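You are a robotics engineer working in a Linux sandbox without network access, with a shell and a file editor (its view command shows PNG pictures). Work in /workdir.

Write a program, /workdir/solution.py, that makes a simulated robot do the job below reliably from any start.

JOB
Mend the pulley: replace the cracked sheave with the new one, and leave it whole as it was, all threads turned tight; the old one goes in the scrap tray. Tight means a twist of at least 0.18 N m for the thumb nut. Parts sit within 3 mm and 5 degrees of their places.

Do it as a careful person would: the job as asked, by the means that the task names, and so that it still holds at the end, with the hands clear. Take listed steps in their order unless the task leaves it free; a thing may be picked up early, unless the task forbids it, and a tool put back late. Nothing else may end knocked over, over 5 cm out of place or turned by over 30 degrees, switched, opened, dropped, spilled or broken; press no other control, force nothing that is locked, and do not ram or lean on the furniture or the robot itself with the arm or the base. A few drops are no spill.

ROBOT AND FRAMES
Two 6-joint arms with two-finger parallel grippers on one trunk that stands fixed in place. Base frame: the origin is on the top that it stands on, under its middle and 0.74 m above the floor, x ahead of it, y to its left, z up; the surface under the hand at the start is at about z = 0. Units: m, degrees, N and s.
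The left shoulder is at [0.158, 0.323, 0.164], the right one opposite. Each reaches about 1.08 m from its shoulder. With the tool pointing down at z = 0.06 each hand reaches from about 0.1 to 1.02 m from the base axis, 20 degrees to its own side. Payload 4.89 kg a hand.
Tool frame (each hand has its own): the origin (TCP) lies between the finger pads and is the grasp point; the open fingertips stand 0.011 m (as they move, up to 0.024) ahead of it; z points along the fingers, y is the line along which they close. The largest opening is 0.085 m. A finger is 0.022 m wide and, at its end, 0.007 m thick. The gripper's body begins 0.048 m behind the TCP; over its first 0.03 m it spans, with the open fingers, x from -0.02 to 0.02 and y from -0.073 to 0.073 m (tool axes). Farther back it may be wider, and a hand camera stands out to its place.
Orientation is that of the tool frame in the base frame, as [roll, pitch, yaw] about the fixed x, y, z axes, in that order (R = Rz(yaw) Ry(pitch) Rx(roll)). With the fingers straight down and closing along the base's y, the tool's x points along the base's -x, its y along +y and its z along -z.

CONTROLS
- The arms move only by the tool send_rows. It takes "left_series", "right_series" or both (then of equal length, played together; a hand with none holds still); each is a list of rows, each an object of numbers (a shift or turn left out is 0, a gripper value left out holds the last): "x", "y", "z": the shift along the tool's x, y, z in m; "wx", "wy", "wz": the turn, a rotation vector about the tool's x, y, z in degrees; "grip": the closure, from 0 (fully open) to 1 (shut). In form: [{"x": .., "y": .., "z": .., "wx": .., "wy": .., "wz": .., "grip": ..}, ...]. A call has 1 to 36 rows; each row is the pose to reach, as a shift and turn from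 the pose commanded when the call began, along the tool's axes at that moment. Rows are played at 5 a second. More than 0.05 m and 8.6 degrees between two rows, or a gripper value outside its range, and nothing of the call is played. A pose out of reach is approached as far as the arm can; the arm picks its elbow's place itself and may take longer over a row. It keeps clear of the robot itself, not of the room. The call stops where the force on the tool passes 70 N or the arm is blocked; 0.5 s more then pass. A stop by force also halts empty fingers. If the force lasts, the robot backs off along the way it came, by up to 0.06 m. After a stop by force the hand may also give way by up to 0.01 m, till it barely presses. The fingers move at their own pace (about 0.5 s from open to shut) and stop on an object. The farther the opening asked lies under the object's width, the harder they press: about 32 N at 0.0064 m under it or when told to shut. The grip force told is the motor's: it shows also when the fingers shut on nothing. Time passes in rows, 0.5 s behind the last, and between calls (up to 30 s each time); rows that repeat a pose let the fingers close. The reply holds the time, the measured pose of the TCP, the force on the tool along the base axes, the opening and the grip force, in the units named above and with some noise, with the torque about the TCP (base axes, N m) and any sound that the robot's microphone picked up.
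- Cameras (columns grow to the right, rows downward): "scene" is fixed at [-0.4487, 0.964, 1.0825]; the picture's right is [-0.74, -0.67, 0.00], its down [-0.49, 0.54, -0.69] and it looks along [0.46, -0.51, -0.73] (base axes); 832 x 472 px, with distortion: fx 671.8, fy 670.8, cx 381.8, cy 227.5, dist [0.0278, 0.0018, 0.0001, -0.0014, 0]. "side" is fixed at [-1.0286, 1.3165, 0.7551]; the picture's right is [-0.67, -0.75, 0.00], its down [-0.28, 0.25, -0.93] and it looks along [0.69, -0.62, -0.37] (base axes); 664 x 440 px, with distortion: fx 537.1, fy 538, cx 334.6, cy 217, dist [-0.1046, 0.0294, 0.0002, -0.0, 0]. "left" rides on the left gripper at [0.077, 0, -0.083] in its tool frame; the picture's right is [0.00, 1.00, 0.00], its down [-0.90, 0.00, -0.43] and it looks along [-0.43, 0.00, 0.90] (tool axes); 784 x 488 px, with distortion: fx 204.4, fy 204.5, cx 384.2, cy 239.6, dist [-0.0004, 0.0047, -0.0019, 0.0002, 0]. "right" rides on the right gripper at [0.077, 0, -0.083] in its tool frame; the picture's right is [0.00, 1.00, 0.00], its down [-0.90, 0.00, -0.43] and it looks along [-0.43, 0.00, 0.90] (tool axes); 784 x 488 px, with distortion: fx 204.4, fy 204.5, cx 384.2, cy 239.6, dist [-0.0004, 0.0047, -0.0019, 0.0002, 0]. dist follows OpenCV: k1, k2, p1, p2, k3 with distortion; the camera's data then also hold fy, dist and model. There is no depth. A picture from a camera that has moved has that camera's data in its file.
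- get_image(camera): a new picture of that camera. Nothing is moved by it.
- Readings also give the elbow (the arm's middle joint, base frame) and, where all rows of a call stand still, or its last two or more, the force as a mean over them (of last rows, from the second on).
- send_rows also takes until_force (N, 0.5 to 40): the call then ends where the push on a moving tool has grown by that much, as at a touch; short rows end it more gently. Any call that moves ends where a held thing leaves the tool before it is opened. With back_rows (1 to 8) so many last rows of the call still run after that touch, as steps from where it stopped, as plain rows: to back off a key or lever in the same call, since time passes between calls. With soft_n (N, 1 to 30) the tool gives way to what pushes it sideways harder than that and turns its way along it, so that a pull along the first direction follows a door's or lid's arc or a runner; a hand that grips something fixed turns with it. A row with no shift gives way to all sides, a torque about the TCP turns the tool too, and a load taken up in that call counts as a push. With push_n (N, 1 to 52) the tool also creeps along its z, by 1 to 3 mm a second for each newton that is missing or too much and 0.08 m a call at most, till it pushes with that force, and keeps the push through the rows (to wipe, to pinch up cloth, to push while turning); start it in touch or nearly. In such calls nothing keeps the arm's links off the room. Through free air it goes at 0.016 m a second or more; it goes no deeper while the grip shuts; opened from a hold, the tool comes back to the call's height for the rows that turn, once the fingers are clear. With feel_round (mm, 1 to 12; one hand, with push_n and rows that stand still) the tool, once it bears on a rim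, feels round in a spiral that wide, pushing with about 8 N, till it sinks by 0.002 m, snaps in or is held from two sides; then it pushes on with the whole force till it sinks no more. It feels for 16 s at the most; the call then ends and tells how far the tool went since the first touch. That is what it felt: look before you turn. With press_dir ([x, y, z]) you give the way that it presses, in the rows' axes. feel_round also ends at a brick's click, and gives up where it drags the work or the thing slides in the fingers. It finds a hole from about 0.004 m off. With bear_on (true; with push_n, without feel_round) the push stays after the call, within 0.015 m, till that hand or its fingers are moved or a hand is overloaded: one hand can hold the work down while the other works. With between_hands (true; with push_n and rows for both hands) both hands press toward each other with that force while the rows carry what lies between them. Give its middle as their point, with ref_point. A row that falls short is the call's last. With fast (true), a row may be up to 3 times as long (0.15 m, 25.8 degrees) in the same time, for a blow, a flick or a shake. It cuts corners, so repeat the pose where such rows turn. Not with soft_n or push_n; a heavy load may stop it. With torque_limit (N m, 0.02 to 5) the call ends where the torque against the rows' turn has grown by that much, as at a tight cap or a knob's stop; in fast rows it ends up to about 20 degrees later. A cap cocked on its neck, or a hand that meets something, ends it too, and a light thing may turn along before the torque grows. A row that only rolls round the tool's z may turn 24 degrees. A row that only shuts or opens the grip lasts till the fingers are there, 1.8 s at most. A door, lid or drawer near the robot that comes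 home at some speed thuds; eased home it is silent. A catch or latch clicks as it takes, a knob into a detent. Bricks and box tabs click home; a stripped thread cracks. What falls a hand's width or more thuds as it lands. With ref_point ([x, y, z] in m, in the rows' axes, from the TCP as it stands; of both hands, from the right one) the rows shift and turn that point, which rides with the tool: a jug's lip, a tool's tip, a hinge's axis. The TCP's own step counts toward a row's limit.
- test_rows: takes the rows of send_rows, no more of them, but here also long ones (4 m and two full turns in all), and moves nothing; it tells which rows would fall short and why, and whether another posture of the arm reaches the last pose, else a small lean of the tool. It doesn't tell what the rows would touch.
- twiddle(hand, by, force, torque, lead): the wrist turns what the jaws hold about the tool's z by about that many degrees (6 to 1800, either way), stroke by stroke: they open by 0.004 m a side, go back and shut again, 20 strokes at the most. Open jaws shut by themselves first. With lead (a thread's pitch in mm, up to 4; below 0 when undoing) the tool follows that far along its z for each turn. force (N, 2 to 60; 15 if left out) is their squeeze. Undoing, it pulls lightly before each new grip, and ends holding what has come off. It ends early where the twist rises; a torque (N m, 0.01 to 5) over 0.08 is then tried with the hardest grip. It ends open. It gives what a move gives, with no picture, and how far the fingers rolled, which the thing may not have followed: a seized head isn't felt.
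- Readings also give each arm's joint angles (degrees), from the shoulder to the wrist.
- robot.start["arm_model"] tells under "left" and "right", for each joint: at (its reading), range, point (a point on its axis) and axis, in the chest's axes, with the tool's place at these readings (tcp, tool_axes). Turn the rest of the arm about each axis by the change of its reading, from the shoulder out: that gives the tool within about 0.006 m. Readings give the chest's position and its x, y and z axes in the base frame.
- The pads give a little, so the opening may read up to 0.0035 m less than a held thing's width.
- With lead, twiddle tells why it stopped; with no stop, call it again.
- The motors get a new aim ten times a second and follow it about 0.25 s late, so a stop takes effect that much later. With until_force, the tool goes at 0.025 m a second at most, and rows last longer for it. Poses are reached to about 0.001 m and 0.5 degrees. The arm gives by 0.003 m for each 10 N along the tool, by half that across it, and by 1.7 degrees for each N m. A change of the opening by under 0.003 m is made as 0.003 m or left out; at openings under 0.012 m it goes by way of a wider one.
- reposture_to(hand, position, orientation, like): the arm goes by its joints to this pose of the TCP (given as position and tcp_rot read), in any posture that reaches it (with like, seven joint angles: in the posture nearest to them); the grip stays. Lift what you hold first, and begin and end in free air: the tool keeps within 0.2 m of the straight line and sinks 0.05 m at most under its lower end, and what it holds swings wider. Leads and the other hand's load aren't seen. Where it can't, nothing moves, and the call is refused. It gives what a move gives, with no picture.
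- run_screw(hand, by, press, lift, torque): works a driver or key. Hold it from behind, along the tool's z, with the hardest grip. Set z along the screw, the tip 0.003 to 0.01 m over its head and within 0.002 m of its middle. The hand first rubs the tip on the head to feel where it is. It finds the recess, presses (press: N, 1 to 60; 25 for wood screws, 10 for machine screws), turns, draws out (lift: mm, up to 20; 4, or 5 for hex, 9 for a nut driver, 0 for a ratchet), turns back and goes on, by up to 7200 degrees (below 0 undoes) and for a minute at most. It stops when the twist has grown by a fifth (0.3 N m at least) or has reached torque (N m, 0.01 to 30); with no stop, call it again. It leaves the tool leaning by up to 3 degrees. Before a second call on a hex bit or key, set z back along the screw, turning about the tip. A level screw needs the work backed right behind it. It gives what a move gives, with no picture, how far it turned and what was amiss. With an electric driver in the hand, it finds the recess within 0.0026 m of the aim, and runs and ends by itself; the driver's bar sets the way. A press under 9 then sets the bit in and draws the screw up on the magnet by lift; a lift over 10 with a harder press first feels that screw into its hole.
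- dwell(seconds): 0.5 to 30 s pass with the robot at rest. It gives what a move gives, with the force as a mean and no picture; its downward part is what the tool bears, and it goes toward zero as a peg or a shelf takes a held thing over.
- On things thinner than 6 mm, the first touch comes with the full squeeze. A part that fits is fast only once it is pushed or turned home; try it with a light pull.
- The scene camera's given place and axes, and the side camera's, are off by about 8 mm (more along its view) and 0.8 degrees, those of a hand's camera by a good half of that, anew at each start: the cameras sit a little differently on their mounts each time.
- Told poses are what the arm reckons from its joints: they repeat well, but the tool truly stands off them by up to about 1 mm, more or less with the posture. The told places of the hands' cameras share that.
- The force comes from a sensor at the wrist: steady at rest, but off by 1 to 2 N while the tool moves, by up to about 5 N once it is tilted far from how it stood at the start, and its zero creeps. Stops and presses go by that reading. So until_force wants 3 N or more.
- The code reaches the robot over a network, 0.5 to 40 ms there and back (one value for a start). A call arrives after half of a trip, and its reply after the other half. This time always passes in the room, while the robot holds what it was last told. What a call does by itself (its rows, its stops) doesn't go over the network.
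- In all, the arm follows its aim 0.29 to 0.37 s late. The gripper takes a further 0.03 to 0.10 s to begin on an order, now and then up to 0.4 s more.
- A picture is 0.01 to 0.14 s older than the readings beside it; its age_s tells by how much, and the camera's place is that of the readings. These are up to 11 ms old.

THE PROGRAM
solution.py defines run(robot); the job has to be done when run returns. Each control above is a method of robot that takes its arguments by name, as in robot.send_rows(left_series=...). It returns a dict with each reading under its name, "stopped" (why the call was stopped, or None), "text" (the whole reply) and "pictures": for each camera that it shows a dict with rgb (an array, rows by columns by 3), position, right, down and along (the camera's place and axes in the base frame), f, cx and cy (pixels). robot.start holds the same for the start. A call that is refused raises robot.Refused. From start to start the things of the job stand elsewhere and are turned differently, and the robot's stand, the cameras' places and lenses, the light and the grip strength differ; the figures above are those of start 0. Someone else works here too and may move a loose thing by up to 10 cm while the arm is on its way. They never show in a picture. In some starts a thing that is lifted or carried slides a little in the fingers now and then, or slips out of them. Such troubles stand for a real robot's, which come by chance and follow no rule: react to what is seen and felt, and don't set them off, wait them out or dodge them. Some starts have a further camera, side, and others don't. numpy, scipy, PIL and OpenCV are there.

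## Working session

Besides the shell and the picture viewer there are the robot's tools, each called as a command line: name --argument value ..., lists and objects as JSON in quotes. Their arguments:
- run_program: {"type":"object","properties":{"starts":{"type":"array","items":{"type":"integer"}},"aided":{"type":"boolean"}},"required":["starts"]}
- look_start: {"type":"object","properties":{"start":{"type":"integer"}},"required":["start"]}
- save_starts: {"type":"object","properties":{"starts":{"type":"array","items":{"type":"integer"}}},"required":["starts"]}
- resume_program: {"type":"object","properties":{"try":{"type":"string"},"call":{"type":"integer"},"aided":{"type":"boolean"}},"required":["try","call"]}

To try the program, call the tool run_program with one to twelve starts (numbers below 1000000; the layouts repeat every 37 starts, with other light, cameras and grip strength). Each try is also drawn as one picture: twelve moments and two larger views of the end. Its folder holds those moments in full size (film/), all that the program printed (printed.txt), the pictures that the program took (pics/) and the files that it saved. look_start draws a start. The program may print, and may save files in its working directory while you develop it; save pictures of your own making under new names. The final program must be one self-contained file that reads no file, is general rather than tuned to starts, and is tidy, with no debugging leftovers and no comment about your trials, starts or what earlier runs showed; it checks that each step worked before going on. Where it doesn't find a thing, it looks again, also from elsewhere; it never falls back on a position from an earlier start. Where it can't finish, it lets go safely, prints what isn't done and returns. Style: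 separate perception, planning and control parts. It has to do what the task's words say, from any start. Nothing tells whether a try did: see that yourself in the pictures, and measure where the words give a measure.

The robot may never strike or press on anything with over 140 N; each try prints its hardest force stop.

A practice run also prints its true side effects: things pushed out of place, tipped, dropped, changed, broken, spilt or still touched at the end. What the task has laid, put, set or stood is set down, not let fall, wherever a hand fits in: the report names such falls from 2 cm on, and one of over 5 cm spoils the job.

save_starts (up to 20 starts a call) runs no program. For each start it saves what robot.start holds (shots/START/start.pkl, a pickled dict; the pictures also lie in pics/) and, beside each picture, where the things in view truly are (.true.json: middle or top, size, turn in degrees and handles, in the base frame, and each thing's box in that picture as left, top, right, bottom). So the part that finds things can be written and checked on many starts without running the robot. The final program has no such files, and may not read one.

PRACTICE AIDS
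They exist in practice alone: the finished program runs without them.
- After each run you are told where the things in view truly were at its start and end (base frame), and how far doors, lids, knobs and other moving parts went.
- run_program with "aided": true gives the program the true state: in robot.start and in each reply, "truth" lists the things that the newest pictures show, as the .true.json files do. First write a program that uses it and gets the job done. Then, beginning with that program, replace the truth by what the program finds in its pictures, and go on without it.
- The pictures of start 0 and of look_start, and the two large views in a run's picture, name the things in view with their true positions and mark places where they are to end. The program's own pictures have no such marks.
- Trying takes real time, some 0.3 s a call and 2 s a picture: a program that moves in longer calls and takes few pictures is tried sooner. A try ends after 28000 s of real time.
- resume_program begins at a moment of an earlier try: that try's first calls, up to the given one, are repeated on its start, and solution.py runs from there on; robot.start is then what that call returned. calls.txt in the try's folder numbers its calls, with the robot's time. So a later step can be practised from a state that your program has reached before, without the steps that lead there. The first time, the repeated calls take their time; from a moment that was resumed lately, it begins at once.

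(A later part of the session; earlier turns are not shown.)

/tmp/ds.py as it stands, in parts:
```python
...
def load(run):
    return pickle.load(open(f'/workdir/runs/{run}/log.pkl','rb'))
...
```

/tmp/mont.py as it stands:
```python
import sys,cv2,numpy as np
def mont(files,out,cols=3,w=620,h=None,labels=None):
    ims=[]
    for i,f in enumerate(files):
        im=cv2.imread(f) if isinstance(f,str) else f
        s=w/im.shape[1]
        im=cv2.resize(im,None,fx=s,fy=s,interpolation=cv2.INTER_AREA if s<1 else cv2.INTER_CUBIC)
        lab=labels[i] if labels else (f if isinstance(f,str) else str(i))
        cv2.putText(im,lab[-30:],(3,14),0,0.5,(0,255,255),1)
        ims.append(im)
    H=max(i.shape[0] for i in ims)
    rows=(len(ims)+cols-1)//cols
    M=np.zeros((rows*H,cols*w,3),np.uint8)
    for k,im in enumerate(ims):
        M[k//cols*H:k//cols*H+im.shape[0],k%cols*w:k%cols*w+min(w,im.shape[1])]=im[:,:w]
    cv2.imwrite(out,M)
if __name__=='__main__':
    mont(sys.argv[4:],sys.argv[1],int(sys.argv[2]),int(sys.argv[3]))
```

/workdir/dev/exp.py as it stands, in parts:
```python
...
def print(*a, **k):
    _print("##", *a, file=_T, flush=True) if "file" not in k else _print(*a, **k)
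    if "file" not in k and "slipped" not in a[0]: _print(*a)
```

```bash
cd /workdir && sed -n 1,360p src/e_task.py
```

```text
# ======================================================================================
# The job
# ======================================================================================

TIGHT, TIGHT_ENOUGH = 0.30, 0.22  # the twist aimed at and the least accepted; 0.18 is asked
CLOSE, FAR = 0.17, 0.36  # how far the camera is from what it looks at


class Job:
    def __init__(self, robot):
        self.robot, self.bench = robot, Bench()
        self.left, self.right = self.hands = Hand(robot, "left"), Hand(robot, "right")
        self.cameras = [name for name in robot.start["pictures"] if name not in ("left", "right")]
        self.eyes = Perception(self.bench)
        self.planner = Planner(self.bench, [hand.arm for hand in self.hands])
        self.home = None

    def steps(self):
        return [("find the things", self.survey),
                ("take the pulley apart", self.take_apart),
                ("put the cracked sheave in the scrap tray", self.scrap_old_sheave),
                ("put the pulley together with the new sheave", self.put_together),
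                ("turn the thumb nuts tight", self.tighten),
                ("leave the pulley in its place and check it", self.tidy_up)]

    def retry(self, action, *arguments, tries=4):
        """Do an action, again after each mishap."""
        for hand in self.hands:
            hand.arm.caution = 0.0
        for left in reversed(range(tries)):
            try:
                return action(*arguments)
            except Mishap as mishap:
                print(f"Mishap: {mishap}.")
                self.back_off()
                if not left:
                    raise Trouble(str(mishap)) from mishap
                if isinstance(mishap, InTheWay):
                    with suppress(Mishap):
                        self.take_stock(mishap.hand, mishap.pose)

    # ---- Getting about ---------------------------------------------------------------

    def travel(self, hand, stance, opening=None):
        arm = hand.arm
        gripper = arm.gripper() if opening is None else np.vstack([arm.gripper(), arm.gripper(opening)])
        way = self.planner.route(arm, stance, gripper)
        if way is None and opening is not None:
            hand.open_to(opening)
            way = self.planner.route(arm, stance, arm.gripper())
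        if way is None:
            raise NoWay(f"the {hand.name} hand finds no free way")
        for stop in way:
            hand.go(stop, opening, 0.04 if arm.load is None else 0.03)

    def hover(self, hand, pose, rise, opening=None):
        self.travel(hand, hand.arm.stances(shifted(pose, rise * UP))[0], opening)

    def rest(self, hand):
        if effort(hand.arm.stance, hand.arm.rest) > 0.02:
            self.travel(hand, hand.arm.rest)

    def use(self, hand):
        """Make way for a hand."""
        other = self.left if hand is self.right else self.right
        try:
            self.rest(other)
        except NoWay:
            self.rest(hand)
            self.rest(other)
        return hand

    def back_off(self):
        """Let go of all that isn't carried, and come up from among the things."""
        for hand in self.hands:
            arm, part = hand.arm, hand.arm.load
            if part is not None and not hand.spans(part):
                landing = hand.pose @ arm.grip
                part.place, part.pose, part.fallen = "lost", flat(*landing[:2, 3], 0, yaw_of(landing)), True
                arm.load = arm.grip = hand.came_from = None
            if arm.load is None and hand.pose[2, 3] < OVER_PINS + 0.01:
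                hand.open_to(min(arm.opening + 0.012, 0.085))
        for action in (self.left.retreat, self.right.retreat, *(partial(self.come_up, hand) for hand in self.hands)):
            with suppress(Mishap):
                action()

    def come_up(self, hand):
        arm = hand.arm
        for _ in range(int((OVER_PINS + 0.032 - hand.pose[2, 3]) / 0.01)):
            higher = shifted(hand.aim, 0.01 * UP)
            if hand.pose[2, 3] > 0.06 and (self.planner.clearance(arm, arm.stance, arm.gripper())[0] > ROOM
                                           or arm.solve(arm.stances(higher)).slack[0] < 0):
                break
            hand.play([higher])

    # ---- Looking ---------------------------------------------------------------------

    def view_of(self, hand, target, distance, without=()):
        """A picture of a place by a hand's camera, or None if the hand can't look there."""
        stance = self.planner.viewpoint(hand.arm, target, distance, without)
        if stance is None:
            return None
        self.travel(hand, stance, None if hand.arm.load else 0.085)
        return hand.look()

    def fixed_views(self):
        return [View(self.robot.get_image(camera=name)["pictures"][name]) for name in self.cameras]

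    def overviews(self, near):
        """Ever wider looks round a place and then all over the table: view, centre and span."""
        busy = any(hand.arm.load for hand in self.hands)
        base = self.left.arm.shoulder[:2]
        places = [np.array(near[:2]), np.array([0.25, 0.1]), np.array([0.25, -0.2]),
                  *(base + offset for offset in ((0.22, 0), (0, -0.2), (-0.16, 0), (0.05, 0.22)))]
        for place in places:
            hand = self.left if np.linalg.norm(place - base) < 0.23 else self.right
            if not busy or hand.arm.load:
                view = self.view_of(self.use(hand), np.append(place, 0.02), FAR, ["pulley"])
                if view is not None:
                    yield view, place, 0.22

    def see_pulley(self, view, span=0.12, centre=None, also=()):
        """Look for the pulley in a view. Where someone has moved it, that is its place from then on."""
        before = self.bench.pulley
        found = self.eyes.pulley(view, before[:2, 3] if centre is None else centre, span,
                                 ON_TABLE if self.right.calibrated and view.mount is self.right.mount else ANY_HEIGHT, also)
        if found and self.home is not None and apart(before, self.bench.pulley) > 0.03:
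            self.home = self.bench.pulley @ inverse(before) @ self.home
        return found

    def find_pulley(self):
        """Look at the pulley closely, after a search if need be; gives its bodies."""
        bench, wider = self.bench, self.overviews(self.bench.pulley[:, 3])
        for _ in range(6):
            before = bench.pulley
            view = self.view_of(self.use(self.right), carry(before, (0, 0, 0.045)), CLOSE, ["pulley"])
            found = view is not None and self.see_pulley(view)
            if found and apart(before, bench.pulley) < 0.03:
                return found[0]
            if not found and not any(self.see_pulley(view, span, centre) for view, centre, span in wider):
                break
        raise Trouble("the pulley can't be found")

    def see_loose(self, hand, view, part, centre):
        if hand.calibrated:
            return self.eyes.part_anyhow(view, part, centre, 0.12)
        return self.eyes.part(view, part, centre, 0.12, ANY_HEIGHT)

    def inspect(self, part, sighting):
        """Look closely whether a part lies where it seems to; near the pulley it may lie high up."""
        bench = self.bench
        pose = flat(sighting.x, sighting.y, bench.ground((sighting.x, sighting.y)), sighting.yaw)
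        target = carry(pose, (0, 0, 0.045 if apart(pose, bench.pulley) < 0.12 else part.height))
        for hand in sorted(self.hands, key=lambda hand: hand is not (self.hand_for(part, pose) or self.right)):
            view = self.view_of(self.use(hand), target, CLOSE, [part, "pulley", "lid"])
            if view is not None:
                if self.see_loose(hand, view, part, pose[:2, 3]):
                    part.place = "loose"
                break
        return part.place == "loose"

    def look_round(self, part):
        """Look for a part from all sides of where it was lost."""
        hand = self.use(self.right)
        for stance in self.planner.ring_of_views(hand.arm, np.append(part.pose[:2, 3], 0.045), ["pulley"]):
            self.travel(hand, stance, 0.085)
            if self.see_loose(hand, hand.look(), part, part.pose[:2, 3]):
                part.place = "loose"
                break
        return part.place == "loose"

    def take_stock(self, hand, pose):
        """Look again at the things round a place where something was in the way."""
        bench = self.bench
        view = None if bench.pulley is None else self.view_of(hand, np.append(pose[:2, 3], 0.03), 0.25, ["pulley"])
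        if view is not None:
            if hand is self.right and apart(bench.pulley, pose) < 0.2:
                self.see_pulley(view)
            for part in bench.at("loose"):
                if apart(part.pose, pose) < 0.2:
                    self.see_loose(hand, view, part, part.pose[:2, 3])

    def fell_home(self, part):
        """Whether a lost part has dropped onto its place in the pulley."""
        bench, lost_at = self.bench, part.pose
        covered = any(other.seat[2, 3] > part.seat[2, 3] for other in bench.at("pulley"))
        if covered or apart(lost_at, bench.pulley @ part.seat) > 0.05:
            return False
        part.place, part.raised = "pulley", THREAD * (part.shape == "nut")
        view = self.view_of(self.use(self.right), carry(bench.pulley @ part.seat, (0, 0, part.height)), CLOSE, ["pulley"])
        found = view is not None and self.see_pulley(view)
        if not found or found[0][part].support < 0.4:
            part.place, part.pose, part.raised = "lost", lost_at, 0.0
        return part.place == "pulley"

    def find_part(self, part, sightings=()):
        """Find a part whose place isn't known, beginning with these sightings."""
        part.place, part.askew = "lost", False
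        if part.pose is not None:
            last = Sighting(1.0, *part.pose[:2, 3], yaw_of(part.pose))
            if self.fell_home(part) or self.inspect(part, last) or self.look_round(part):
                return
        near = self.left.arm.shoulder + (0.22, 0, 0) if part.pose is None else part.pose[:, 3]
        further = (self.eyes.sightings(view, part, centre, span)[:2] for view, centre, span in self.overviews(near))
        vain = []
        for sighting in itertools.chain(sightings, itertools.chain.from_iterable(further)):
            if sighting.score > 0.5 and all(np.hypot(sighting.x - s.x, sighting.y - s.y) > 0.03 for s in vain):
                if self.inspect(part, sighting):
                    return
                vain.append(sighting)
        raise Trouble(f"the {part.name} can't be found")

    def find_tray(self):
        bench = self.bench
        if bench.tray is not None:
            view = self.view_of(self.use(self.right), carry(bench.tray, (0, 0, TRAY_TOP)), 0.15, ["lid"])
            if view is not None and self.eyes.tray(view, bench.tray[:2, 3], 0.12):
                return
        if not any(self.eyes.tray(*look) for look in self.overviews((0.25, -0.2))):
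            raise Trouble("the scrap tray can't be found")

    def calibrate(self, hand, part=None):
        """Learn how a hand's camera sits on its mount, from views round the pulley or a part."""
        pose = self.bench.pulley if part is None else part.pose
        findings = []
        for stance in self.planner.ring_of_views(hand.arm, carry(pose, (0, 0, 0.045 if part is None else part.height)),
                                                 [part or "pulley"]):
            self.travel(hand, stance, 0.085)
            view = hand.look()
            found = self.see_pulley(view) if part is None else self.eyes.part(view, part, pose[:2, 3], 0.12, ANY_HEIGHT)
            if found:
                findings.append((view, *found))
        hand.calibrated = len(findings) >= 3 and self.eyes.calibrate(findings)
        if not hand.calibrated:
            raise Mishap(f"the views of the {hand.name} camera disagree")

    def survey(self):
        bench, right = self.bench, self.right
        for hand in self.hands:
            hand.rise(CRUISE - hand.pose[2, 3], 0.03)
        self.retry(self.rest, self.left)
        for place in ((0.28, 0.08), (0.36, 0.0), (0.22, -0.08)):
            self.retry(self.hover, right, frame((*place, CRUISE), pointing_down(0)), 0.0)
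            view = right.look()
            if self.eyes.room([view]) and self.see_pulley(view, 0.22, bench.mat[:2, 3]):
                break
        else:
            raise Trouble("the pulley on its mat can't be found")
        self.eyes.tray(view, (bench.mat[0, 3], -0.15), 0.22)
        base = self.left.arm.shoulder[:2]
        sightings = [s for v in (view, *self.fixed_views()) for s in self.eyes.sightings(v, bench.spare, base, 0.4)[:2]]
        self.retry(self.calibrate, right)
        self.eyes.room([view])
        self.retry(self.find_pulley)
        self.home = bench.pulley
        if bench.tray is None:
            self.retry(self.find_tray)
        self.retry(self.find_part, bench.spare, sorted(sightings, reverse=True)[:3])
        self.bring(bench.spare, "loose")

    # ---- Taking and putting ----------------------------------------------------------

    def within_easy_reach(self, part):
        planner = self.planner
        grip = planner.grip(self.right.arm, part, part.pose, False, True, planner.at_rest(self.left.arm))
        return grip is not None and not part.askew and not self.bench.in_tray(part.pose[:2, 3])

    def hand_for(self, part, pose):
        """The hand that can take a loose part there: the right one if it can."""
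        for hand in (self.right, self.left):
            if self.planner.grip(hand.arm, part, pose, False, False, self.planner.at_rest(hand.arm.other)) is not None:
                return hand
        return None

    def bring(self, part, place):
        """Take a part to the "pulley", to the "tray", or to lie "loose" within easy reach."""
        for _ in range(7):
            if self.retry(self.advance, part, place, tries=6):
                return
        raise Trouble(f"the {part.name} doesn't get to its place")

    def advance(self, part, place):
        """Move a part one stage toward its place; True if it is there."""
        def arrived():
            return part.place == place and (self.within_easy_reach(part) if place == "loose" else not part.fallen)

        if part.place == "lost":
            self.find_part(part)
        if place == "tray" and part.place == "loose" and self.bench.in_tray(part.pose[:2, 3]) and not self.hand_for(part, part.pose):
            part.place, part.fallen = "tray", False
        if arrived():
            return True
        if part.place != "hand":
            self.take(part)
        hand = self.left if self.left.arm.load else self.right
        plain = hand.arm.grip[2, 2] < -0.99 and abs(hand.arm.grip[0, 3]) < 0.012 and not part.askew
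        if place == "loose" or hand is self.left or not plain:
            self.park(hand)
        elif place == "tray":
            self.scrap()
        else:
            self.fit_in()
        return arrived()

    def reach_for(self, part):
        """Bring a hand over a part and see from there where it is; gives the hand and its grip."""
        confirmed = False
        for _ in range(5):
            in_pulley, before = part.place == "pulley", part.pose
            hand = self.right if in_pulley else self.hand_for(part, before)
            if hand is None:
                self.shove(part)
                continue
            if not self.use(hand).calibrated:
                self.calibrate(hand, part)
            plain = not in_pulley and hand is self.right and self.within_easy_reach(part)
            grip = self.planner.grip(hand.arm, part, before, in_pulley, plain)
            if grip is None:
                if not in_pulley or not self.make_room():
                    raise Trouble(f"the {part.name} is out of reach")
                continue
            self.hover(hand, before @ inverse(grip), self.planner.rise_for(part, before, in_pulley), wide_for(part))
            view = hand.look()
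            seen = self.see_pulley(view) if in_pulley else self.see_loose(hand, view, part, before[:2, 3])
            if not seen and not confirmed:
                self.find_pulley() if in_pulley else self.find_part(part)
                confirmed = apart(before, part.pose) < 0.004
            elif (apart(before, part.pose) < 0.012 and abs(part.pose[2, 3] - before[2, 3]) < 0.008
                  and angle_between(before, part.pose) < (6 if part.askew else 12)):
                return hand, grip
        raise Mishap(f"the {part.name} isn't where it was seen")

    def shove(self, part):
        """Push a part out of a place where the fingers don't get round it, and find it again."""
        for hand in (self.right, self.left):
            if (plan := self.planner.shove(hand.arm, part)) is not None:
                break
        else:
            raise Trouble(f"the {part.name} is out of reach")
        start, shift = plan
        self.hover(self.use(hand), start, OVER_PINS, 0.0)
        self.come_down(hand, part, start)
        hand.play([shifted(start, step) for step in np.linspace(0, shift, 30)], until_force=8.0)
        moved = hand.pose[:3, 3] - start[:3, 3]
        part.place, part.pose, part.fallen = "lost", shifted(part.pose, moved), True
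        hand.slide(shifted(hand.aim, -0.01 * shift / np.linalg.norm(shift)))
        hand.rise(OVER_PINS)
        self.find_part(part)

    def come_down(self, hand, part, pose):
        """Lower the fingers round or beside a part, to this tool pose."""
        hand.slide(at_height(pose, hand.aim[2, 3]))
        if hand.lower(ladder((hand.pose[2, 3] - pose[2, 3], 0.004)), 5.0) and hand.pose[2, 3] > pose[2, 3] + 0.002:
            raise InTheWay(f"the fingers met something on their way to the {part.name}", hand, pose)

    def grasp(self, hand, part):
        if not hand.shut_on(part):
            if part.raised == THREAD and hand.arm.opening < part.width:
```

```bash
cd /workdir && sed -n 360,700p src/e_task.py
```

```text
            if part.raised == THREAD and hand.arm.opening < part.width:
                part.place, part.fallen = "lost", True
            raise Mishap(f"the fingers didn't shut on the {part.name}")

    def take(self, part):
        hand, grip = self.reach_for(part)
        in_pulley = part.place == "pulley"
        self.come_down(hand, part, part.pose @ inverse(grip))
        if in_pulley and part.shape == "nut":
            self.unscrew(part)
            grip = grip_on(part, 0)
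        else:
            self.grasp(hand, part)
        hand.arm.load, hand.arm.grip, part.place, part.raised = part, grip, "hand", 0.0
        hand.rise(self.planner.rise_for(part, hand.pose @ grip, in_pulley), 0.008)

    def set_down(self, hand, pose, opening):
        """Lower the held part from over this pose till it stands, let go and come up."""
        part, grip = hand.arm.load, hand.arm.grip
        height = (hand.pose @ grip)[2, 3] - pose[2, 3]
        touched = hand.lower(ladder((height - 0.006, 0.004), (0.01, 0.0013)), 4.0)
        landed = hand.pose @ grip
        if not touched or landed[2, 3] > pose[2, 3] + 0.008:
            raise InTheWay(f"the {part.name} didn't come to stand where it should", hand, pose)
        part.place, part.pose = "loose", part.settled(landed, self.bench.ground(landed[:2, 3]))
        part.fallen, part.askew = part.askew, tilt_of(part.pose) > 45
        hand.open_to(opening)
        hand.rise(0.05)

    def park(self, hand):
        part, pose = hand.arm.load, self.planner.parking(hand.arm)
        if pose is None:
            raise Trouble(f"there is no room for the {part.name}")
        self.hover(hand, pose @ inverse(hand.arm.grip), 0.045)
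        self.set_down(hand, pose, wide_for(part))

    def scrap(self):
        hand = self.right
        part, opening = hand.arm.load, hand.arm.load.width + 0.008
        self.find_tray()
        pose = self.planner.tray_place(hand.arm, opening)
        if pose is None:
            raise Trouble("the scrap tray is out of reach")
        self.hover(hand, pose @ inverse(hand.arm.grip), 0.045)
        self.set_down(hand, pose, opening)
        self.find_tray()
        if not self.bench.in_tray(part.pose[:2, 3]):
            raise Mishap("the scrap tray isn't where it was seen")
        part.place = "tray"

    def seat_for(self, part):
        """The pose that the held part is to have in the pulley, or None if the hand can't get there."""
        planner, arm = self.planner, self.right.arm
        seat = shifted(self.bench.pulley @ part.seat, THREAD * (part.shape == "nut") * UP)
        rise, yaws = planner.rise_for(part, seat, True), planner.seat_yaws(part)
        if part.is_plate:
            fits = planner.workable(arm, [seat @ inverse(arm.grip)], arm.gripper(wide_for(part)), rise, ["pulley"])
            return seat if fits[0] else None
        costs = 0.003 * np.abs(wrap(yaws, 180))
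        return planner.turned_for(arm, seat, yaws, rise, ["pulley"], wide_for(part), costs)

    def line_up(self, part):
        """See the held part and the pulley in one picture; gives the part's pose in the pulley."""
        hand, arm, bench = self.right, self.right.arm, self.bench
        confirmed = False
        for _ in range(4):
            before, seat = bench.pulley, self.seat_for(part)
            if seat is None:
                self.park(hand)
                self.make_room()
                raise Mishap(f"the {part.name} couldn't be brought over the pulley")
            over = shifted(seat @ inverse(arm.grip), self.planner.rise_for(part, seat, True) * UP)
            self.hover(hand, over if part.shape == "nut" else self.planner.side_view(arm, over), 0.0)
            view = hand.look()
            held = self.eyes.in_hand(view, part, arm.grip)
            if not self.see_pulley(view, also=[held]) and not confirmed:
                self.find_pulley()
                confirmed = apart(before, bench.pulley) < 0.004
            elif apart(before, bench.pulley) < 0.012 and angle_between(before, bench.pulley) < 12:
                if held.support > 0.45:
                    arm.grip = inverse(view.tool) @ held.pose
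                return bench.pulley @ inverse(before) @ seat
        raise Mishap("the pulley isn't where it was seen")

    def push_down(self, hand, tool):
        """Lower a held part toward a tool pose, pushing past the pins' chamfers; gives the height left."""
        for force, beyond in ((10.0, 0.0015), (16.0, 0.004), (16.0, 0.004)):
            way = hand.aim[2, 3] - tool[2, 3] + beyond
            ends = min(0.008, way), min(0.005, max(way - 0.008, 0))
            if way > 0.0005:
                hand.lower(ladder((ends[0], 0.0015), (way - sum(ends), 0.004), (ends[1], 0.0015)), force)
            if hand.pose[2, 3] - tool[2, 3] < 0.0022:
                break
        return hand.pose[2, 3] - tool[2, 3]

    def fit_in(self):
        """Lower the held part over the pins, feeling round for them if it stands on their tops."""
        hand, arm = self.right, self.right.arm
        part = arm.load
        seat = self.line_up(part)
        pins = self.bench.pulley[2, 3] + (STUD_TOP if part.is_plate or part.shape == "nut" else AXLE_TOP)
        entry = pins - seat[2, 3] + 0.003
        self.hover(hand, seat @ inverse(arm.grip), self.planner.rise_for(part, seat, True))
        step = 0.0012 if part.is_plate else 0.0018
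        for x, y in ((0, 0), (1, 0), (-1, 0), (0, 1), (0, -1)):
            tool = seat @ frame((step * x, step * y, 0)) @ inverse(arm.grip)
            hand.slide(shifted(tool, entry * UP), 0.01)
            height = self.push_down(hand, tool)
            if height < min(0.0045, (pins - seat[2, 3]) / 2):
                part.place, part.raised, part.fallen = "pulley", THREAD * (part.shape == "nut"), False
                part.pose = flat(*seat[:3, 3], yaw_of(self.bench.pulley))
                hand.open_to(wide_for(part))
                hand.rise(self.planner.rise_for(part, seat, True))
                return
            hand.rise(tool[2, 3] + entry - hand.aim[2, 3], 0.006)
        raise Mishap(f"the {part.name} didn't go over the pins")

    # ---- Moving the pulley -----------------------------------------------------------

    def top_plate(self):
        plates = [part for part in self.bench.at("pulley") if part.is_plate]
        return max(plates, key=lambda part: part.seat[2, 3], default=Part("base plate", "shell", 0, 0))

    def slide_pulley(self, goal):
        """Shift the pulley by its top plate, held just clear of the mat."""
        bench, hand, plate = self.bench, self.right, self.top_plate()
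        grip = self.planner.pulley_grip(plate, bench.pulley, goal)
        if grip is None:
            return False
        before, held = bench.pulley, plate.seat @ inverse(grip)
        self.hover(self.use(hand), before @ held, self.planner.rise_for(plate, before @ plate.seat, True), wide_for(plate))
        if not self.see_pulley(hand.look()) or apart(before, bench.pulley) > 0.012:
            self.find_pulley()
            raise Mishap("the pulley isn't where it was seen")
        self.come_down(hand, plate, bench.pulley @ held)
        self.grasp(hand, plate)
        lift = max(bench.pulley[2, 3], goal[2, 3]) + 0.003
        try:
            hand.rise(lift - bench.pulley[2, 3])
            hand.slide(at_height(goal, lift) @ held, 0.005, until_force=15.0)
        finally:
            there = hand.pose @ inverse(held)
            bench.pulley = flat(*there[:2, 3], goal[2, 3], yaw_of(there))
            hand.lower(ladder((lift - goal[2, 3] + 0.001, 0.001)), 7.0)
        hand.open_to(wide_for(plate))
        hand.rise(self.planner.rise_for(plate, bench.pulley @ plate.seat, True))
        self.find_pulley()
        return True

    def make_room(self):
        """Shift the pulley if it stands where the hands can't work on it; True if it was shifted."""
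        if self.planner.suits(self.bench.pulley):
            return False
        self.use(self.right)
        goal = self.planner.work_place(self.top_plate())
        if goal is None or not self.slide_pulley(goal):
            raise Trouble("there is no room to work on the pulley")
        return True

    # ---- The nuts --------------------------------------------------------------------

    def unscrew(self, nut):
        """With the fingers round a nut, turn it off its stud; ends holding it."""
        hand = self.right
        if nut.raised == THREAD:
            self.grasp(hand, nut)
            if not hand.is_anchored():
                return
            hand.open_to(nut.width + 0.01)
        low, high = self.planner.roll_range(nut.pose)
        if high - low < 40:
            raise Mishap(f"there is no room to turn the {nut.name}")
        for _ in range(80):
            hand.roll_to(high)
            self.grasp(hand, nut)
            due = (THREAD - nut.raised) / NUT_PITCH * 360 + 300
            turned = -hand.roll_to(max(low, high - due), NUT_PITCH)
            nut.raised = min(THREAD, nut.raised + turned / 360 * NUT_PITCH)
            if turned > due - 20 and not hand.is_anchored():
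                return
            hand.open_to(nut.width + 0.01)
        raise Trouble(f"the {nut.name} doesn't come off")

    def run_down(self, nut):
        """Lay a nut on its stud and turn it down to just short of its seat."""
        self.bring(nut, "pulley")
        hand, grip = self.reach_for(nut)
        low, high = self.planner.roll_range(nut.pose)
        if high - low < 40:
            raise Mishap(f"there is no room to turn the {nut.name}")
        self.come_down(hand, nut, nut.pose @ inverse(grip))
        while (due := nut.raised / NUT_PITCH * 360) > 10:
            hand.roll_to(low)
            self.grasp(hand, nut)
            if due > 300:
                stroke = min(high - low, due - 280)
                turned = hand.roll_to(low + stroke, NUT_PITCH)
            else:
                stroke = min(high - low, due)
                turned = hand.roll_to(low + stroke, NUT_PITCH, 9.0, torque_limit=0.05)
            nut.raised = 0.0 if turned < stroke - 10 else max(0.0, nut.raised - turned / 360 * NUT_PITCH)
            hand.open_to(nut.width + 0.01)
        if self.feel_height(nut) > 0.6 * THREAD:
            nut.raised, nut.fallen, nut.askew = THREAD, True, True
            raise Mishap(f"the {nut.name} hasn't taken the thread")
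        hand.rise(0.015)

    def feel_height(self, nut):
        """From where the fingers stand round a nut, feel with their tips how far it is over its seat."""
        hand, opening = self.right, 0.013
        level = self.bench.ground(self.bench.pulley[:2, 3]) + nut.seat[2, 3] + NUT_TOP + finger_tip(opening)
        hand.rise(level + THREAD + 0.004 - hand.aim[2, 3])
        hand.open_to(opening)
        hand.lower(ladder((THREAD + 0.007, 0.0013)), 4.0)
        return hand.pose[2, 3] - level

    def wind(self, hand, nut):
        """With both hands on the nuts, turn one of them tight; gives the twist reached."""
        centre, middle = carry(self.bench.pulley @ nut.seat, (0, 0, PLATE_TOP)), hand.aim
        peak, strained = 0.0, 0
        for _ in range(14):
            hand.open_to(nut.width + 0.012)
            hand.slide(swung(middle, centre, SWEEP / 2))
            hand.wait()
            zero, turned = hand.twist_about(centre), 0.0
            self.grasp(hand, nut)
            felt = [0.0]
            while turned < SWEEP - 1 and min(felt[-2:]) < TIGHT - 0.04:
                step = min(SWEEP - turned, 11.0 if max(peak, felt[-1]) < 0.08 else 4.0)
                hand.swing(centre, -step)
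                turned += step
                felt.append(hand.twist_about(centre) - zero)
            peak = max(peak, *map(min, felt, felt[1:]))
            strained += peak > 0.12
            if peak >= TIGHT - 0.04 or strained >= 3:
                break
        hand.open_to(nut.width + 0.012)
        hand.slide(middle)
        return peak

    def tighten_both(self):
        self.find_pulley()
        self.make_room()
        pulley, holds = self.bench.pulley, self.planner.two_hands(self.bench.pulley)
        if holds is None:
            raise Trouble("both hands can't reach the nuts")
        team = [(hand, *hold) for hand, hold in zip(self.hands, holds)]
        self.use(self.left)
        for hand, nut, grip in team:
            self.hover(hand, pulley @ nut.seat @ inverse(grip), 0.035, wide_for(nut))
        if self.see_pulley(self.right.look()) and (apart(pulley, self.bench.pulley) > 0.005
                                                   or angle_between(pulley, self.bench.pulley) > 5):
            raise Mishap("the pulley isn't where it was seen")
        team.reverse()
        for hand, nut, grip in team:
            self.come_down(hand, nut, pulley @ nut.seat @ inverse(grip))
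            self.grasp(hand, nut)
        for hand, nut, _ in team:
            twist_felt = self.wind(hand, nut)
            if twist_felt < TIGHT_ENOUGH:
                raise Mishap(f"the {nut.name} took a twist of only {twist_felt:.2f} N m")
            print(f"The {nut.name} is tight: {twist_felt:.2f} N m.")
            if hand is team[0][0]:
                self.grasp(hand, nut)
        for hand, nut, _ in team:
            hand.open_to(wide_for(nut))
        for hand, _, _ in team:
            hand.rise(0.035)

    # ---- The steps -------------------------------------------------------------------

    def is_cracked(self, sheave):
        """Look at the uppermost sheave in the pulley, and note if it is the one to be changed."""
        bench = self.bench
        if sheave.shape == "sheave":
            view = self.view_of(self.use(self.right), carry(bench.pulley @ sheave.seat, SHEAVE_TOP * UP), CLOSE, ["pulley"])
            if view is not None and self.see_pulley(view) and self.eyes.is_discoloured(view, sheave):
                bench.layers[0].shape, sheave.shape, bench.spare.seat = "sheave", "cracked sheave", sheave.seat
        return sheave.shape == "cracked sheave"

    def take_apart(self):
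        bench = self.bench
        self.retry(self.make_room)
        for part in (*bench.nuts, *bench.layers[::-1]):
            if "sheave" in part.shape and self.retry(self.is_cracked, part):
                break
            self.bring(part, "loose")

    def scrap_old_sheave(self):
        self.bring(next(part for part in self.bench.layers if part.shape == "cracked sheave"), "tray")

    def put_together(self):
        bench = self.bench
        for part in bench.layers:
            self.bring(bench.spare if part.shape == "cracked sheave" else part, "pulley")
        for nut in bench.nuts:
            self.retry(self.run_down, nut)

    def tighten(self):
        self.retry(self.tighten_both)

    def tidy_up(self):
        bench = self.bench
        bodies = self.retry(self.find_pulley)
        amiss = [part.name for part in bench.at("pulley") if bodies[part].seen > 15 and bodies[part].support < 0.3]
        for _ in range(2):
            if apart(bench.pulley, self.home) > 0.02 or angle_between(bench.pulley, self.home) > 12:
                self.retry(self.slide_pulley, self.home)
        if amiss:
            raise Trouble(f"not seen in place: {', '.join(amiss)}")

    def leave(self):
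        """Set down what is still held, and take both hands out of the way."""
        self.back_off()
        for hand in self.hands:
            if hand.arm.load is not None:
                self.retry(self.park, hand)
        self.retry(self.use, self.right)
        self.retry(self.rest, self.right)


def run(robot):
    job = Job(robot)
    steps = job.steps()
    try:
        while steps:
            steps[0][1]()
            steps.pop(0)
        print("The pulley is mended.")
    except Trouble as trouble:
        print(f"Stopped: {trouble}. Not done: {'; '.join(name for name, _ in steps)}.")
    try:
        job.leave()
    except Trouble as trouble:
        print(f"The hands couldn't be taken clear: {trouble}.")
```

```bash
cd /tmp && cat mc.py && cat near.py && sed -n 1,200p mock.py && cat ed.py && cat allmock.sh
```

```text
from mock import *
import mock, collections
rng=np.random.default_rng(1); stats=collections.Counter(); bad=[]
orig=sol.Job.reach_for
def reach(job,part):
    if part.place=='loose':
        b,pl=job.bench,job.planner; keep=part.pose
        for _ in range(6):
            a=rng.uniform(0,2*np.pi); d=rng.uniform(.05,.1)
            p=shifted(swung(keep,keep[:2,3],rng.uniform(-10,10)),(d*np.cos(a),d*np.sin(a),0)); p=at_height(p,b.ground(p[:2,3]))
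            discs=np.column_stack([carry(p,part.discs()[:,:3]),part.discs()[:,3]])
            G={'fixed':gap_to_posts(discs,pl.fixed_posts),'leaf':pl.gap_to_leaflet(discs[None]*[1,1,1,1/1.4])[0]+.01}
            T=b.tray; b.tray=None
            G['pulley']=gap_to_posts(discs,b.posts(b.parts)); 
            o=b.posts([part,'pulley']); G['parts']=gap_to_posts(discs,o) if len(o) else 1
            b.tray=T; G['tray']=gap_to_posts(discs,b.posts([*b.parts,'pulley']))
            if min(G.values())<0.003: continue
            part.pose=p; h=job.hand_for(part,p); part.pose=keep
            stats[part.shape,'all']+=1
            if h is None:
                stats[part.shape,'none']+=1; bad.append((cur,part.shape,np.round(p[:2,3],3),round(yaw_of(p)),{k:round(float(v)*1000) for k,v in G.items() if v<.05}))
            elif h is job.left: stats[part.shape,'left']+=1
    return orig(job,part)
sol.Job.reach_for=reach
import io
for cur in map(int,sys.argv[1:]):
    with contextlib.redirect_stdout(io.StringIO()): run_mock(cur)
print(sorted(stats.items()))
for x in bad: print(x)
from lg import *
def setup(L,i):
    class Rb: start=L[0][1]
    l,r=Hand(Rb,'left'),Hand(Rb,'right'); pl=Planner(Bench(),[l.arm,r.arm])
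    l.read(L[i][1]); r.read(L[i][1]); return l,r,pl
def pair(A,B):
    d=np.linalg.norm(A[:,None,:3]-B[None,:,:3],axis=2)-A[:,None,3]-B[None,:,3]; i,j=np.unravel_index(d.argmin(),d.shape); return round(float(d[i,j]),3),int(i),int(j)
def groups(a):
    p=a.solve(a.stance); return dict(trunk=p.trunk[0],fore=p.forearm[0],wrist=p.wrist[0],hand=a.placed(p,a.gripper())[0])
if __name__=='__main__':
  for run,i in (('017_start3',323),('017_start36',330)):
    L=load(run); l,r,pl=setup(L,i); A,B=groups(l.arm),groups(r.arm)
    print(L[i][1]['left_joint angles'],L[i][1]['right_joint angles'],L[i][1]['left_elbow'],L[i][1]['right_elbow'],A['trunk'][19],B['trunk'][19])
    print(sorted((pair(A[a],B[b]),a,b) for a in A for b in B)[:3])
import os; os.environ['OPENBLAS_NUM_THREADS']='1'
from ds import *
import time,traceback,io,contextlib
LAY=pickle.load(open('/tmp/lay.pkl','rb'))
class Refused(Exception): pass
class Mock:
    Refused=Refused
    def __init__(s,i):
        s.start,_=shot(i); s.pose={h:toolpose(s.start,h) for h in('left','right')}; s.op={'left':.085,'right':.085}; s.calls=0; s.rows=0; s.pics=0; s.width=0
    def send_rows(s,left_series=None,right_series=None,**k):
        h='left' if left_series else 'right'; rows=left_series or right_series
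        assert 1<=len(rows)<=36,len(rows)
        prev=np.eye(4); s.calls+=1; s.rows+=len(rows); stopped=None
        for r in rows:
            d=twist(np.array([r['x'],r['y'],r['z'],*np.radians([r['wx'],r['wy'],r['wz']])]))
            only=abs(r['wx'])+abs(r['wy'])+abs(r['x'])+abs(r['y'])<1e-9
            assert np.linalg.norm(d[:3,3]-prev[:3,3])<=0.05 and angle_between(prev,d)<=(24 if only else 8.6),(r,angle_between(prev,d)); prev=d
            if 'grip' in r: s.op[h]=0.085*(1-r['grip']) or s.width
        s.pose[h]=s.pose[h]@prev
        if k.get('until_force')==4.0 : 
            stopped='force'; s.pose[h]=shifted(s.pose[h],0.002*UP)
        return {'stopped':stopped,h+'_position':s.pose[h][:3,3],h+'_tcp_rot':Rotation.from_matrix(s.pose[h][:3,:3]).as_euler('xyz',degrees=True),h+'_contact_force':[0,0,0],h+'_ft_torque':[0,0,0],h+'_opening':s.op[h]}
class V:
    def __init__(s,h): s.tool=h.pose; s.mount=h.mount
def run_mock(i,tweak=None,verbose=False):
    lay=dict(LAY[i]); 
    if tweak: tweak(lay)
    R=Mock(i); log=[]
    tray=lay['tray'] or (0.117,-0.19,0)
    def look(h): R.pics+=1; return V(h)
    sol.Hand.look=look; sol.Job.fixed_views=lambda s:[]
    def shut(h,part): R.width=part.width; h.send(np.zeros((1,6)),0.0); return True
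    sol.Hand.shut_on=shut
    sol.Hand.is_anchored=lambda h: False
    cnt=itertools.count()
    sol.Hand.twist_about=lambda h,c: 0.03*next(cnt)
    def room(s,v):
        s.bench.mat=flat(tray[0],tray[1]+0.29,0,0); s.bench.walls=(tray[0]+.43,tray[1]-.40); lf=lay['leaflet']; s.bench.leaflet=flat(lf[0],lf[1],0,lf[2])@frame((-0.097,0,0)); return True
    def pulley(s,v,c,span,play=None,also=()):
        p=s.bench.pulley if s.bench.pulley is not None else flat(*lay['pulley'][:2],0.003,lay['pulley'][2])
        b=s.stack(p); s.note_pulley(b)
        for x in b.values(): x.support=1
        return b,[]
    def ftray(s,v,c,span): s.bench.tray=flat(tray[0],tray[1],0,90); return True
    def part(s,v,p,c,span,play=None):
        if p.pose is None: p.pose=flat(*lay['spare'],0,90)
        return {p:None},[]
    P=sol.Perception; P.room=room; P.pulley=pulley; P.tray=ftray; P.part=part; P.part_anyhow=part; P.calibrate=lambda s,f:True
    P.sightings=lambda s,v,p,c,span,h=0:[Sighting(.9,*lay['spare'],90)]
    P.is_discoloured=lambda *a:False
    P.in_hand=lambda s,v,p,g: Body(p.shape,g,FIXED)
    job=Job(R)
    for name in('park','slide_pulley'):
        def wrapf(f,name=name):
            def g(*a):
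                if name=='park':
                    p=a[0].arm.load; tilt=np.degrees(np.arccos(-a[0].arm.grip[2,2]-1e-12)); r=f(*a); log.append(f"{a[0].name[0]}:{p.name[:3]}{'(%.0f)'%tilt if tilt>1 else ''} {apart(p.pose,job.bench.pulley)*100:.0f}")
                else:
                    b=job.bench.pulley; r=f(*a); log.append('SLIDE %s %.0f %s'%(np.round(a[0][:2,3]-b[:2,3],3),yaw_of(inverse(b)@a[0]),r))
                return r
            return g
        setattr(job,name,wrapf(getattr(job,name)))
    t=time.process_time(); out=io.StringIO()
    try:
        with contextlib.redirect_stdout(out):
            for n,st in job.steps(): st()
            job.leave()
        res='ok'
    except Trouble as e:
        res='FAIL '+n+': '+str(e)
        if verbose: traceback.print_exc()
    print(i,res,'calls',R.calls,'rows',R.rows,'pics',R.pics,'cpu %.0f'%(time.process_time()-t),'|',', '.join(log),[l for l in out.getvalue().split('\n') if 'Mis' in l][:2] or '',flush=True)
    return job
if __name__=='__main__':
    for i in (map(int,sys.argv[1:]) if len(sys.argv)>1 else range(37)): run_mock(i,verbose=len(sys.argv)==2)
def sub(p,*pairs):
    p='/workdir/src/'+{'a':'a_base','b':'b_vision','c':'c_plan','d':'d_control','e':'e_task'}[p]+'.py'
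    s=open(p).read()
    for a,b in pairs:
        assert s.count(a)==1,(s.count(a),a)
        s=s.replace(a,b)
    open(p,'w').write(s)
def between(p,start,end,new):
    p='/workdir/src/'+{'a':'a_base','b':'b_vision','c':'c_plan','d':'d_control','e':'e_task'}[p]+'.py'
    s=open(p).read(); assert s.count(start)==1,(s.count(start),start)
    i=s.index(start); j=len(s) if end is None else s.index(end,i+1)
    open(p,'w').write(s[:i]+new+s[j:])
cd /tmp; (timeout 560 python3 mock.py $(seq 0 2 36) > m0.txt 2>&1 &  timeout 560 python3 mock.py $(seq 1 2 35) > m1.txt 2>&1; wait); sort -n m0.txt m1.txt | cut -c1-230 | sed 's/calls //; s/rows //; s/pics //'
```

```bash
cd /tmp && grep -n "def grips" -A22 src_020/c_plan.py | head -50; grep -n "def grip(" -A22 src_020/c_plan.py; grep -n "def grip_on" -A10 src_020/c_plan.py; cat ds.py | head -30; python -c "
import pickle
L=pickle.load(open('/tmp/lay.pkl','rb'))
import numpy as np
for i in range(37): print(i,np.round(L[i]['spare'],3),np.round(L[i]['leaflet'],2))"
```

```text
338:    def grip(self, arm, part, pose, in_pulley, upright=False, beside=None):
339-        """The easiest grip on a part that lies at this pose, or None."""
340-        if in_pulley:
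341-            choices = [(yaw - yaw_of(inverse(self.bench.pulley) @ pose), 0) for yaw in self.seat_yaws(part)]
342-        else:
343-            tilts = (0,) if upright else (0, -15, 15, -25, 25, -35, 35, -45, 45)
344-            choices = list(itertools.product((0, 180) if part.is_plate else range(0, 360, 10), tilts))
345-        grips = [grip_on(part, *choice) for choice in choices]
346-        costs = np.array([0.02 * abs(tilt) + 0.003 * abs(wrap(yaw, 180)) * in_pulley for yaw, tilt in choices])
347-        if upright and part.is_plate and not in_pulley:
348-            seat = self.bench.pulley @ part.seat
349-            fits = self.workable(arm, [seat @ inverse(g) for g in grips], gripper_balls(wide_for(part)),
350-                                 self.rise_for(seat, True), ["pulley"], beside)
351-            costs += 10.0 * ~fits
352-        tools, rise = np.array([pose @ inverse(g) for g in grips]), self.rise_for(pose, in_pulley)
353-        without = ["pulley" if in_pulley else part]
354-        sights = beads(tools[:, :3] @ CAMERA_MOUNT[:, 3] + rise * UP, carry(pose, part.height * UP), NUT_RADIUS, 12)
355-        costs += 0.3 * (gap_to_posts(sights, np.vstack([self.fixed_posts, self.bench.posts(without)])) < 0)
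356-        for near in (NEAR,) if upright or in_pulley else (NEAR, -0.002):
357-            best = self.easiest(arm, tools, gripper_balls(wide_for(part)), rise, without, costs, beside, near)
358-            if best is not None:
359-                return grips[best]
360-        return None
156:def grip_on(part, yaw, tilt=0.0, along=0.0):
157-    """The part's pose in the tool's frame when the pads hold it by its rim, just over its foot."""
158-    axes = pointing_down(yaw, tilt)
159-    lowest = (0.002 if part.shape == "nut" else 0.0015) + 0.011 * abs(axes[2, 0])
160-    middle = max(lowest + 0.002, min(part.height, PLATE_TOP))
161-    reach = finger_tip(part.width) + (middle - lowest) / axes[2, 2]
162-    return inverse(frame((along, 0, middle) - reach * axes[:, 2], axes))
163-
164-
165-def wide_for(part):
166-    """The opening with which the fingers pass round a part."""
import pickle,cv2,numpy as np,sys
sys.path.insert(0,'/tmp')
from mont import mont
def load(run):
    return pickle.load(open(f'/workdir/runs/{run}/log.pkl','rb'))
def P(L,i): return list(L[i][1]['pictures'].values())[0]
def bgr(p): return np.ascontiguousarray(np.asarray(p['rgb'])[:,:,::-1])
import importlib.util
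sys.path.insert(0,'/tmp')
import sol
from sol import *
np.set_printoptions(precision=3,suppress=True,linewidth=200)
def things(rep):
    t=rep.get('truth',[])
    return t['things'] if isinstance(t,dict) else t
def reading(L,i):
    while 'right_position' not in L[i][1]: i-=1
    return L[i][1]
def toolpose(r,h='right'): return frame(r[h+'_position'],Rotation.from_euler('xyz',r[h+'_tcp_rot'],degrees=True).as_matrix())
def mkview(L,i,mount,src='tcp'):
    p=P(L,i); h=list(L[i][1]['pictures'])[0]; r=reading(L,i)
    v=View(p,toolpose(r,h),mount,r[h+'_opening'])
    if src=='cam': v.tool=v.told@inverse(CAMERA_MOUNT)
    return v
def draw(view,matches,S=4,box=None,mask=True):
    im=np.clip(view.image[:,:,::-1],0,255).astype(np.uint8).copy()
    if mask:
        e=cv2.morphologyEx(view.clear,cv2.MORPH_GRADIENT,np.ones((2,2),np.uint8))>0; im[e]=(255,128,0)
    ms=[m for m in matches if m.view is view and len(m.points)]
    if box is None:
0 [-0.051  0.469] [0.4  0.21 1.   0.19]
1 [-0.072  0.277] [ 0.39  0.2  -3.    0.19]
2 [0.079 0.196] [ 0.53  0.13 -1.    0.19]
3 [0.248 0.43 ] [ 0.54  0.04 -5.    0.19]
4 [0.225 0.416] [0.58 0.2  0.   0.19]
5 [0.2   0.487] [0.55 0.22 5.   0.19]
6 [0.218 0.52 ] [  0.45   0.02 -12.     0.19]
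7 [0.261 0.428] [ 0.6   0.23 -1.    0.19]
8 [0.346 0.439] [0.57 0.13 4.   0.19]
9 [0.384 0.408] [ 0.57  0.24 -9.    0.19]
10 [0.337 0.423] [ 0.57  0.08 -3.    0.19]
11 [0.314 0.42 ] [0.55 0.26 6.   0.19]
12 [0.085 0.276] [0.45 0.12 0.   0.19]
13 [0.16  0.522] [ 0.45  0.19 -3.    0.19]
14 [0.252 0.344] [0.5  0.11 6.   0.19]
15 [0.028 0.231] [ 0.44  0.2  -8.    0.19]
16 [0.176 0.366] [ 0.56  0.12 -2.    0.19]
17 [0.183 0.394] [ 0.55  0.04 -4.    0.19]
18 [0.035 0.242] [0.48 0.2  9.   0.19]
19 [0.258 0.352] [0.56 0.03 0.   0.19]
20 [0.376 0.48 ] [ 0.61  0.27 -1.    0.19]
21 [0.265 0.395] [ 0.42  0.1  -5.    0.19]
22 [0.195 0.359] [0.38 0.11 3.   0.19]
23 [0.314 0.408] [ 0.54  0.16 -3.    0.19]
24 [0.265 0.406] [ 0.51  0.23 -5.    0.19]
25 [0.251 0.505] [0.54 0.08 8.   0.19]
26 [0.307 0.365] [ 0.52  0.01 -5.    0.19]
27 [0.202 0.399] [0.49 0.11 4.   0.19]
28 [0.009 0.302] [ 0.47  0.01 -7.    0.19]
29 [0.251 0.437] [ 0.49  0.17 -3.    0.19]
30 [-0.076  0.44 ] [0.38 0.12 3.   0.19]
31 [0.288 0.367] [ 0.59  0.12 -5.    0.19]
32 [0.204 0.45 ] [0.56 0.17 5.   0.19]
33 [0.306 0.429] [ 0.56  0.16 -6.    0.19]
34 [0.322 0.392] [ 0.57 -0.    6.    0.19]
35 [0.156 0.302] [0.58 0.04 2.   0.19]
36 [0.225 0.417] [ 0.4   0.19 -4.    0.19]
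```

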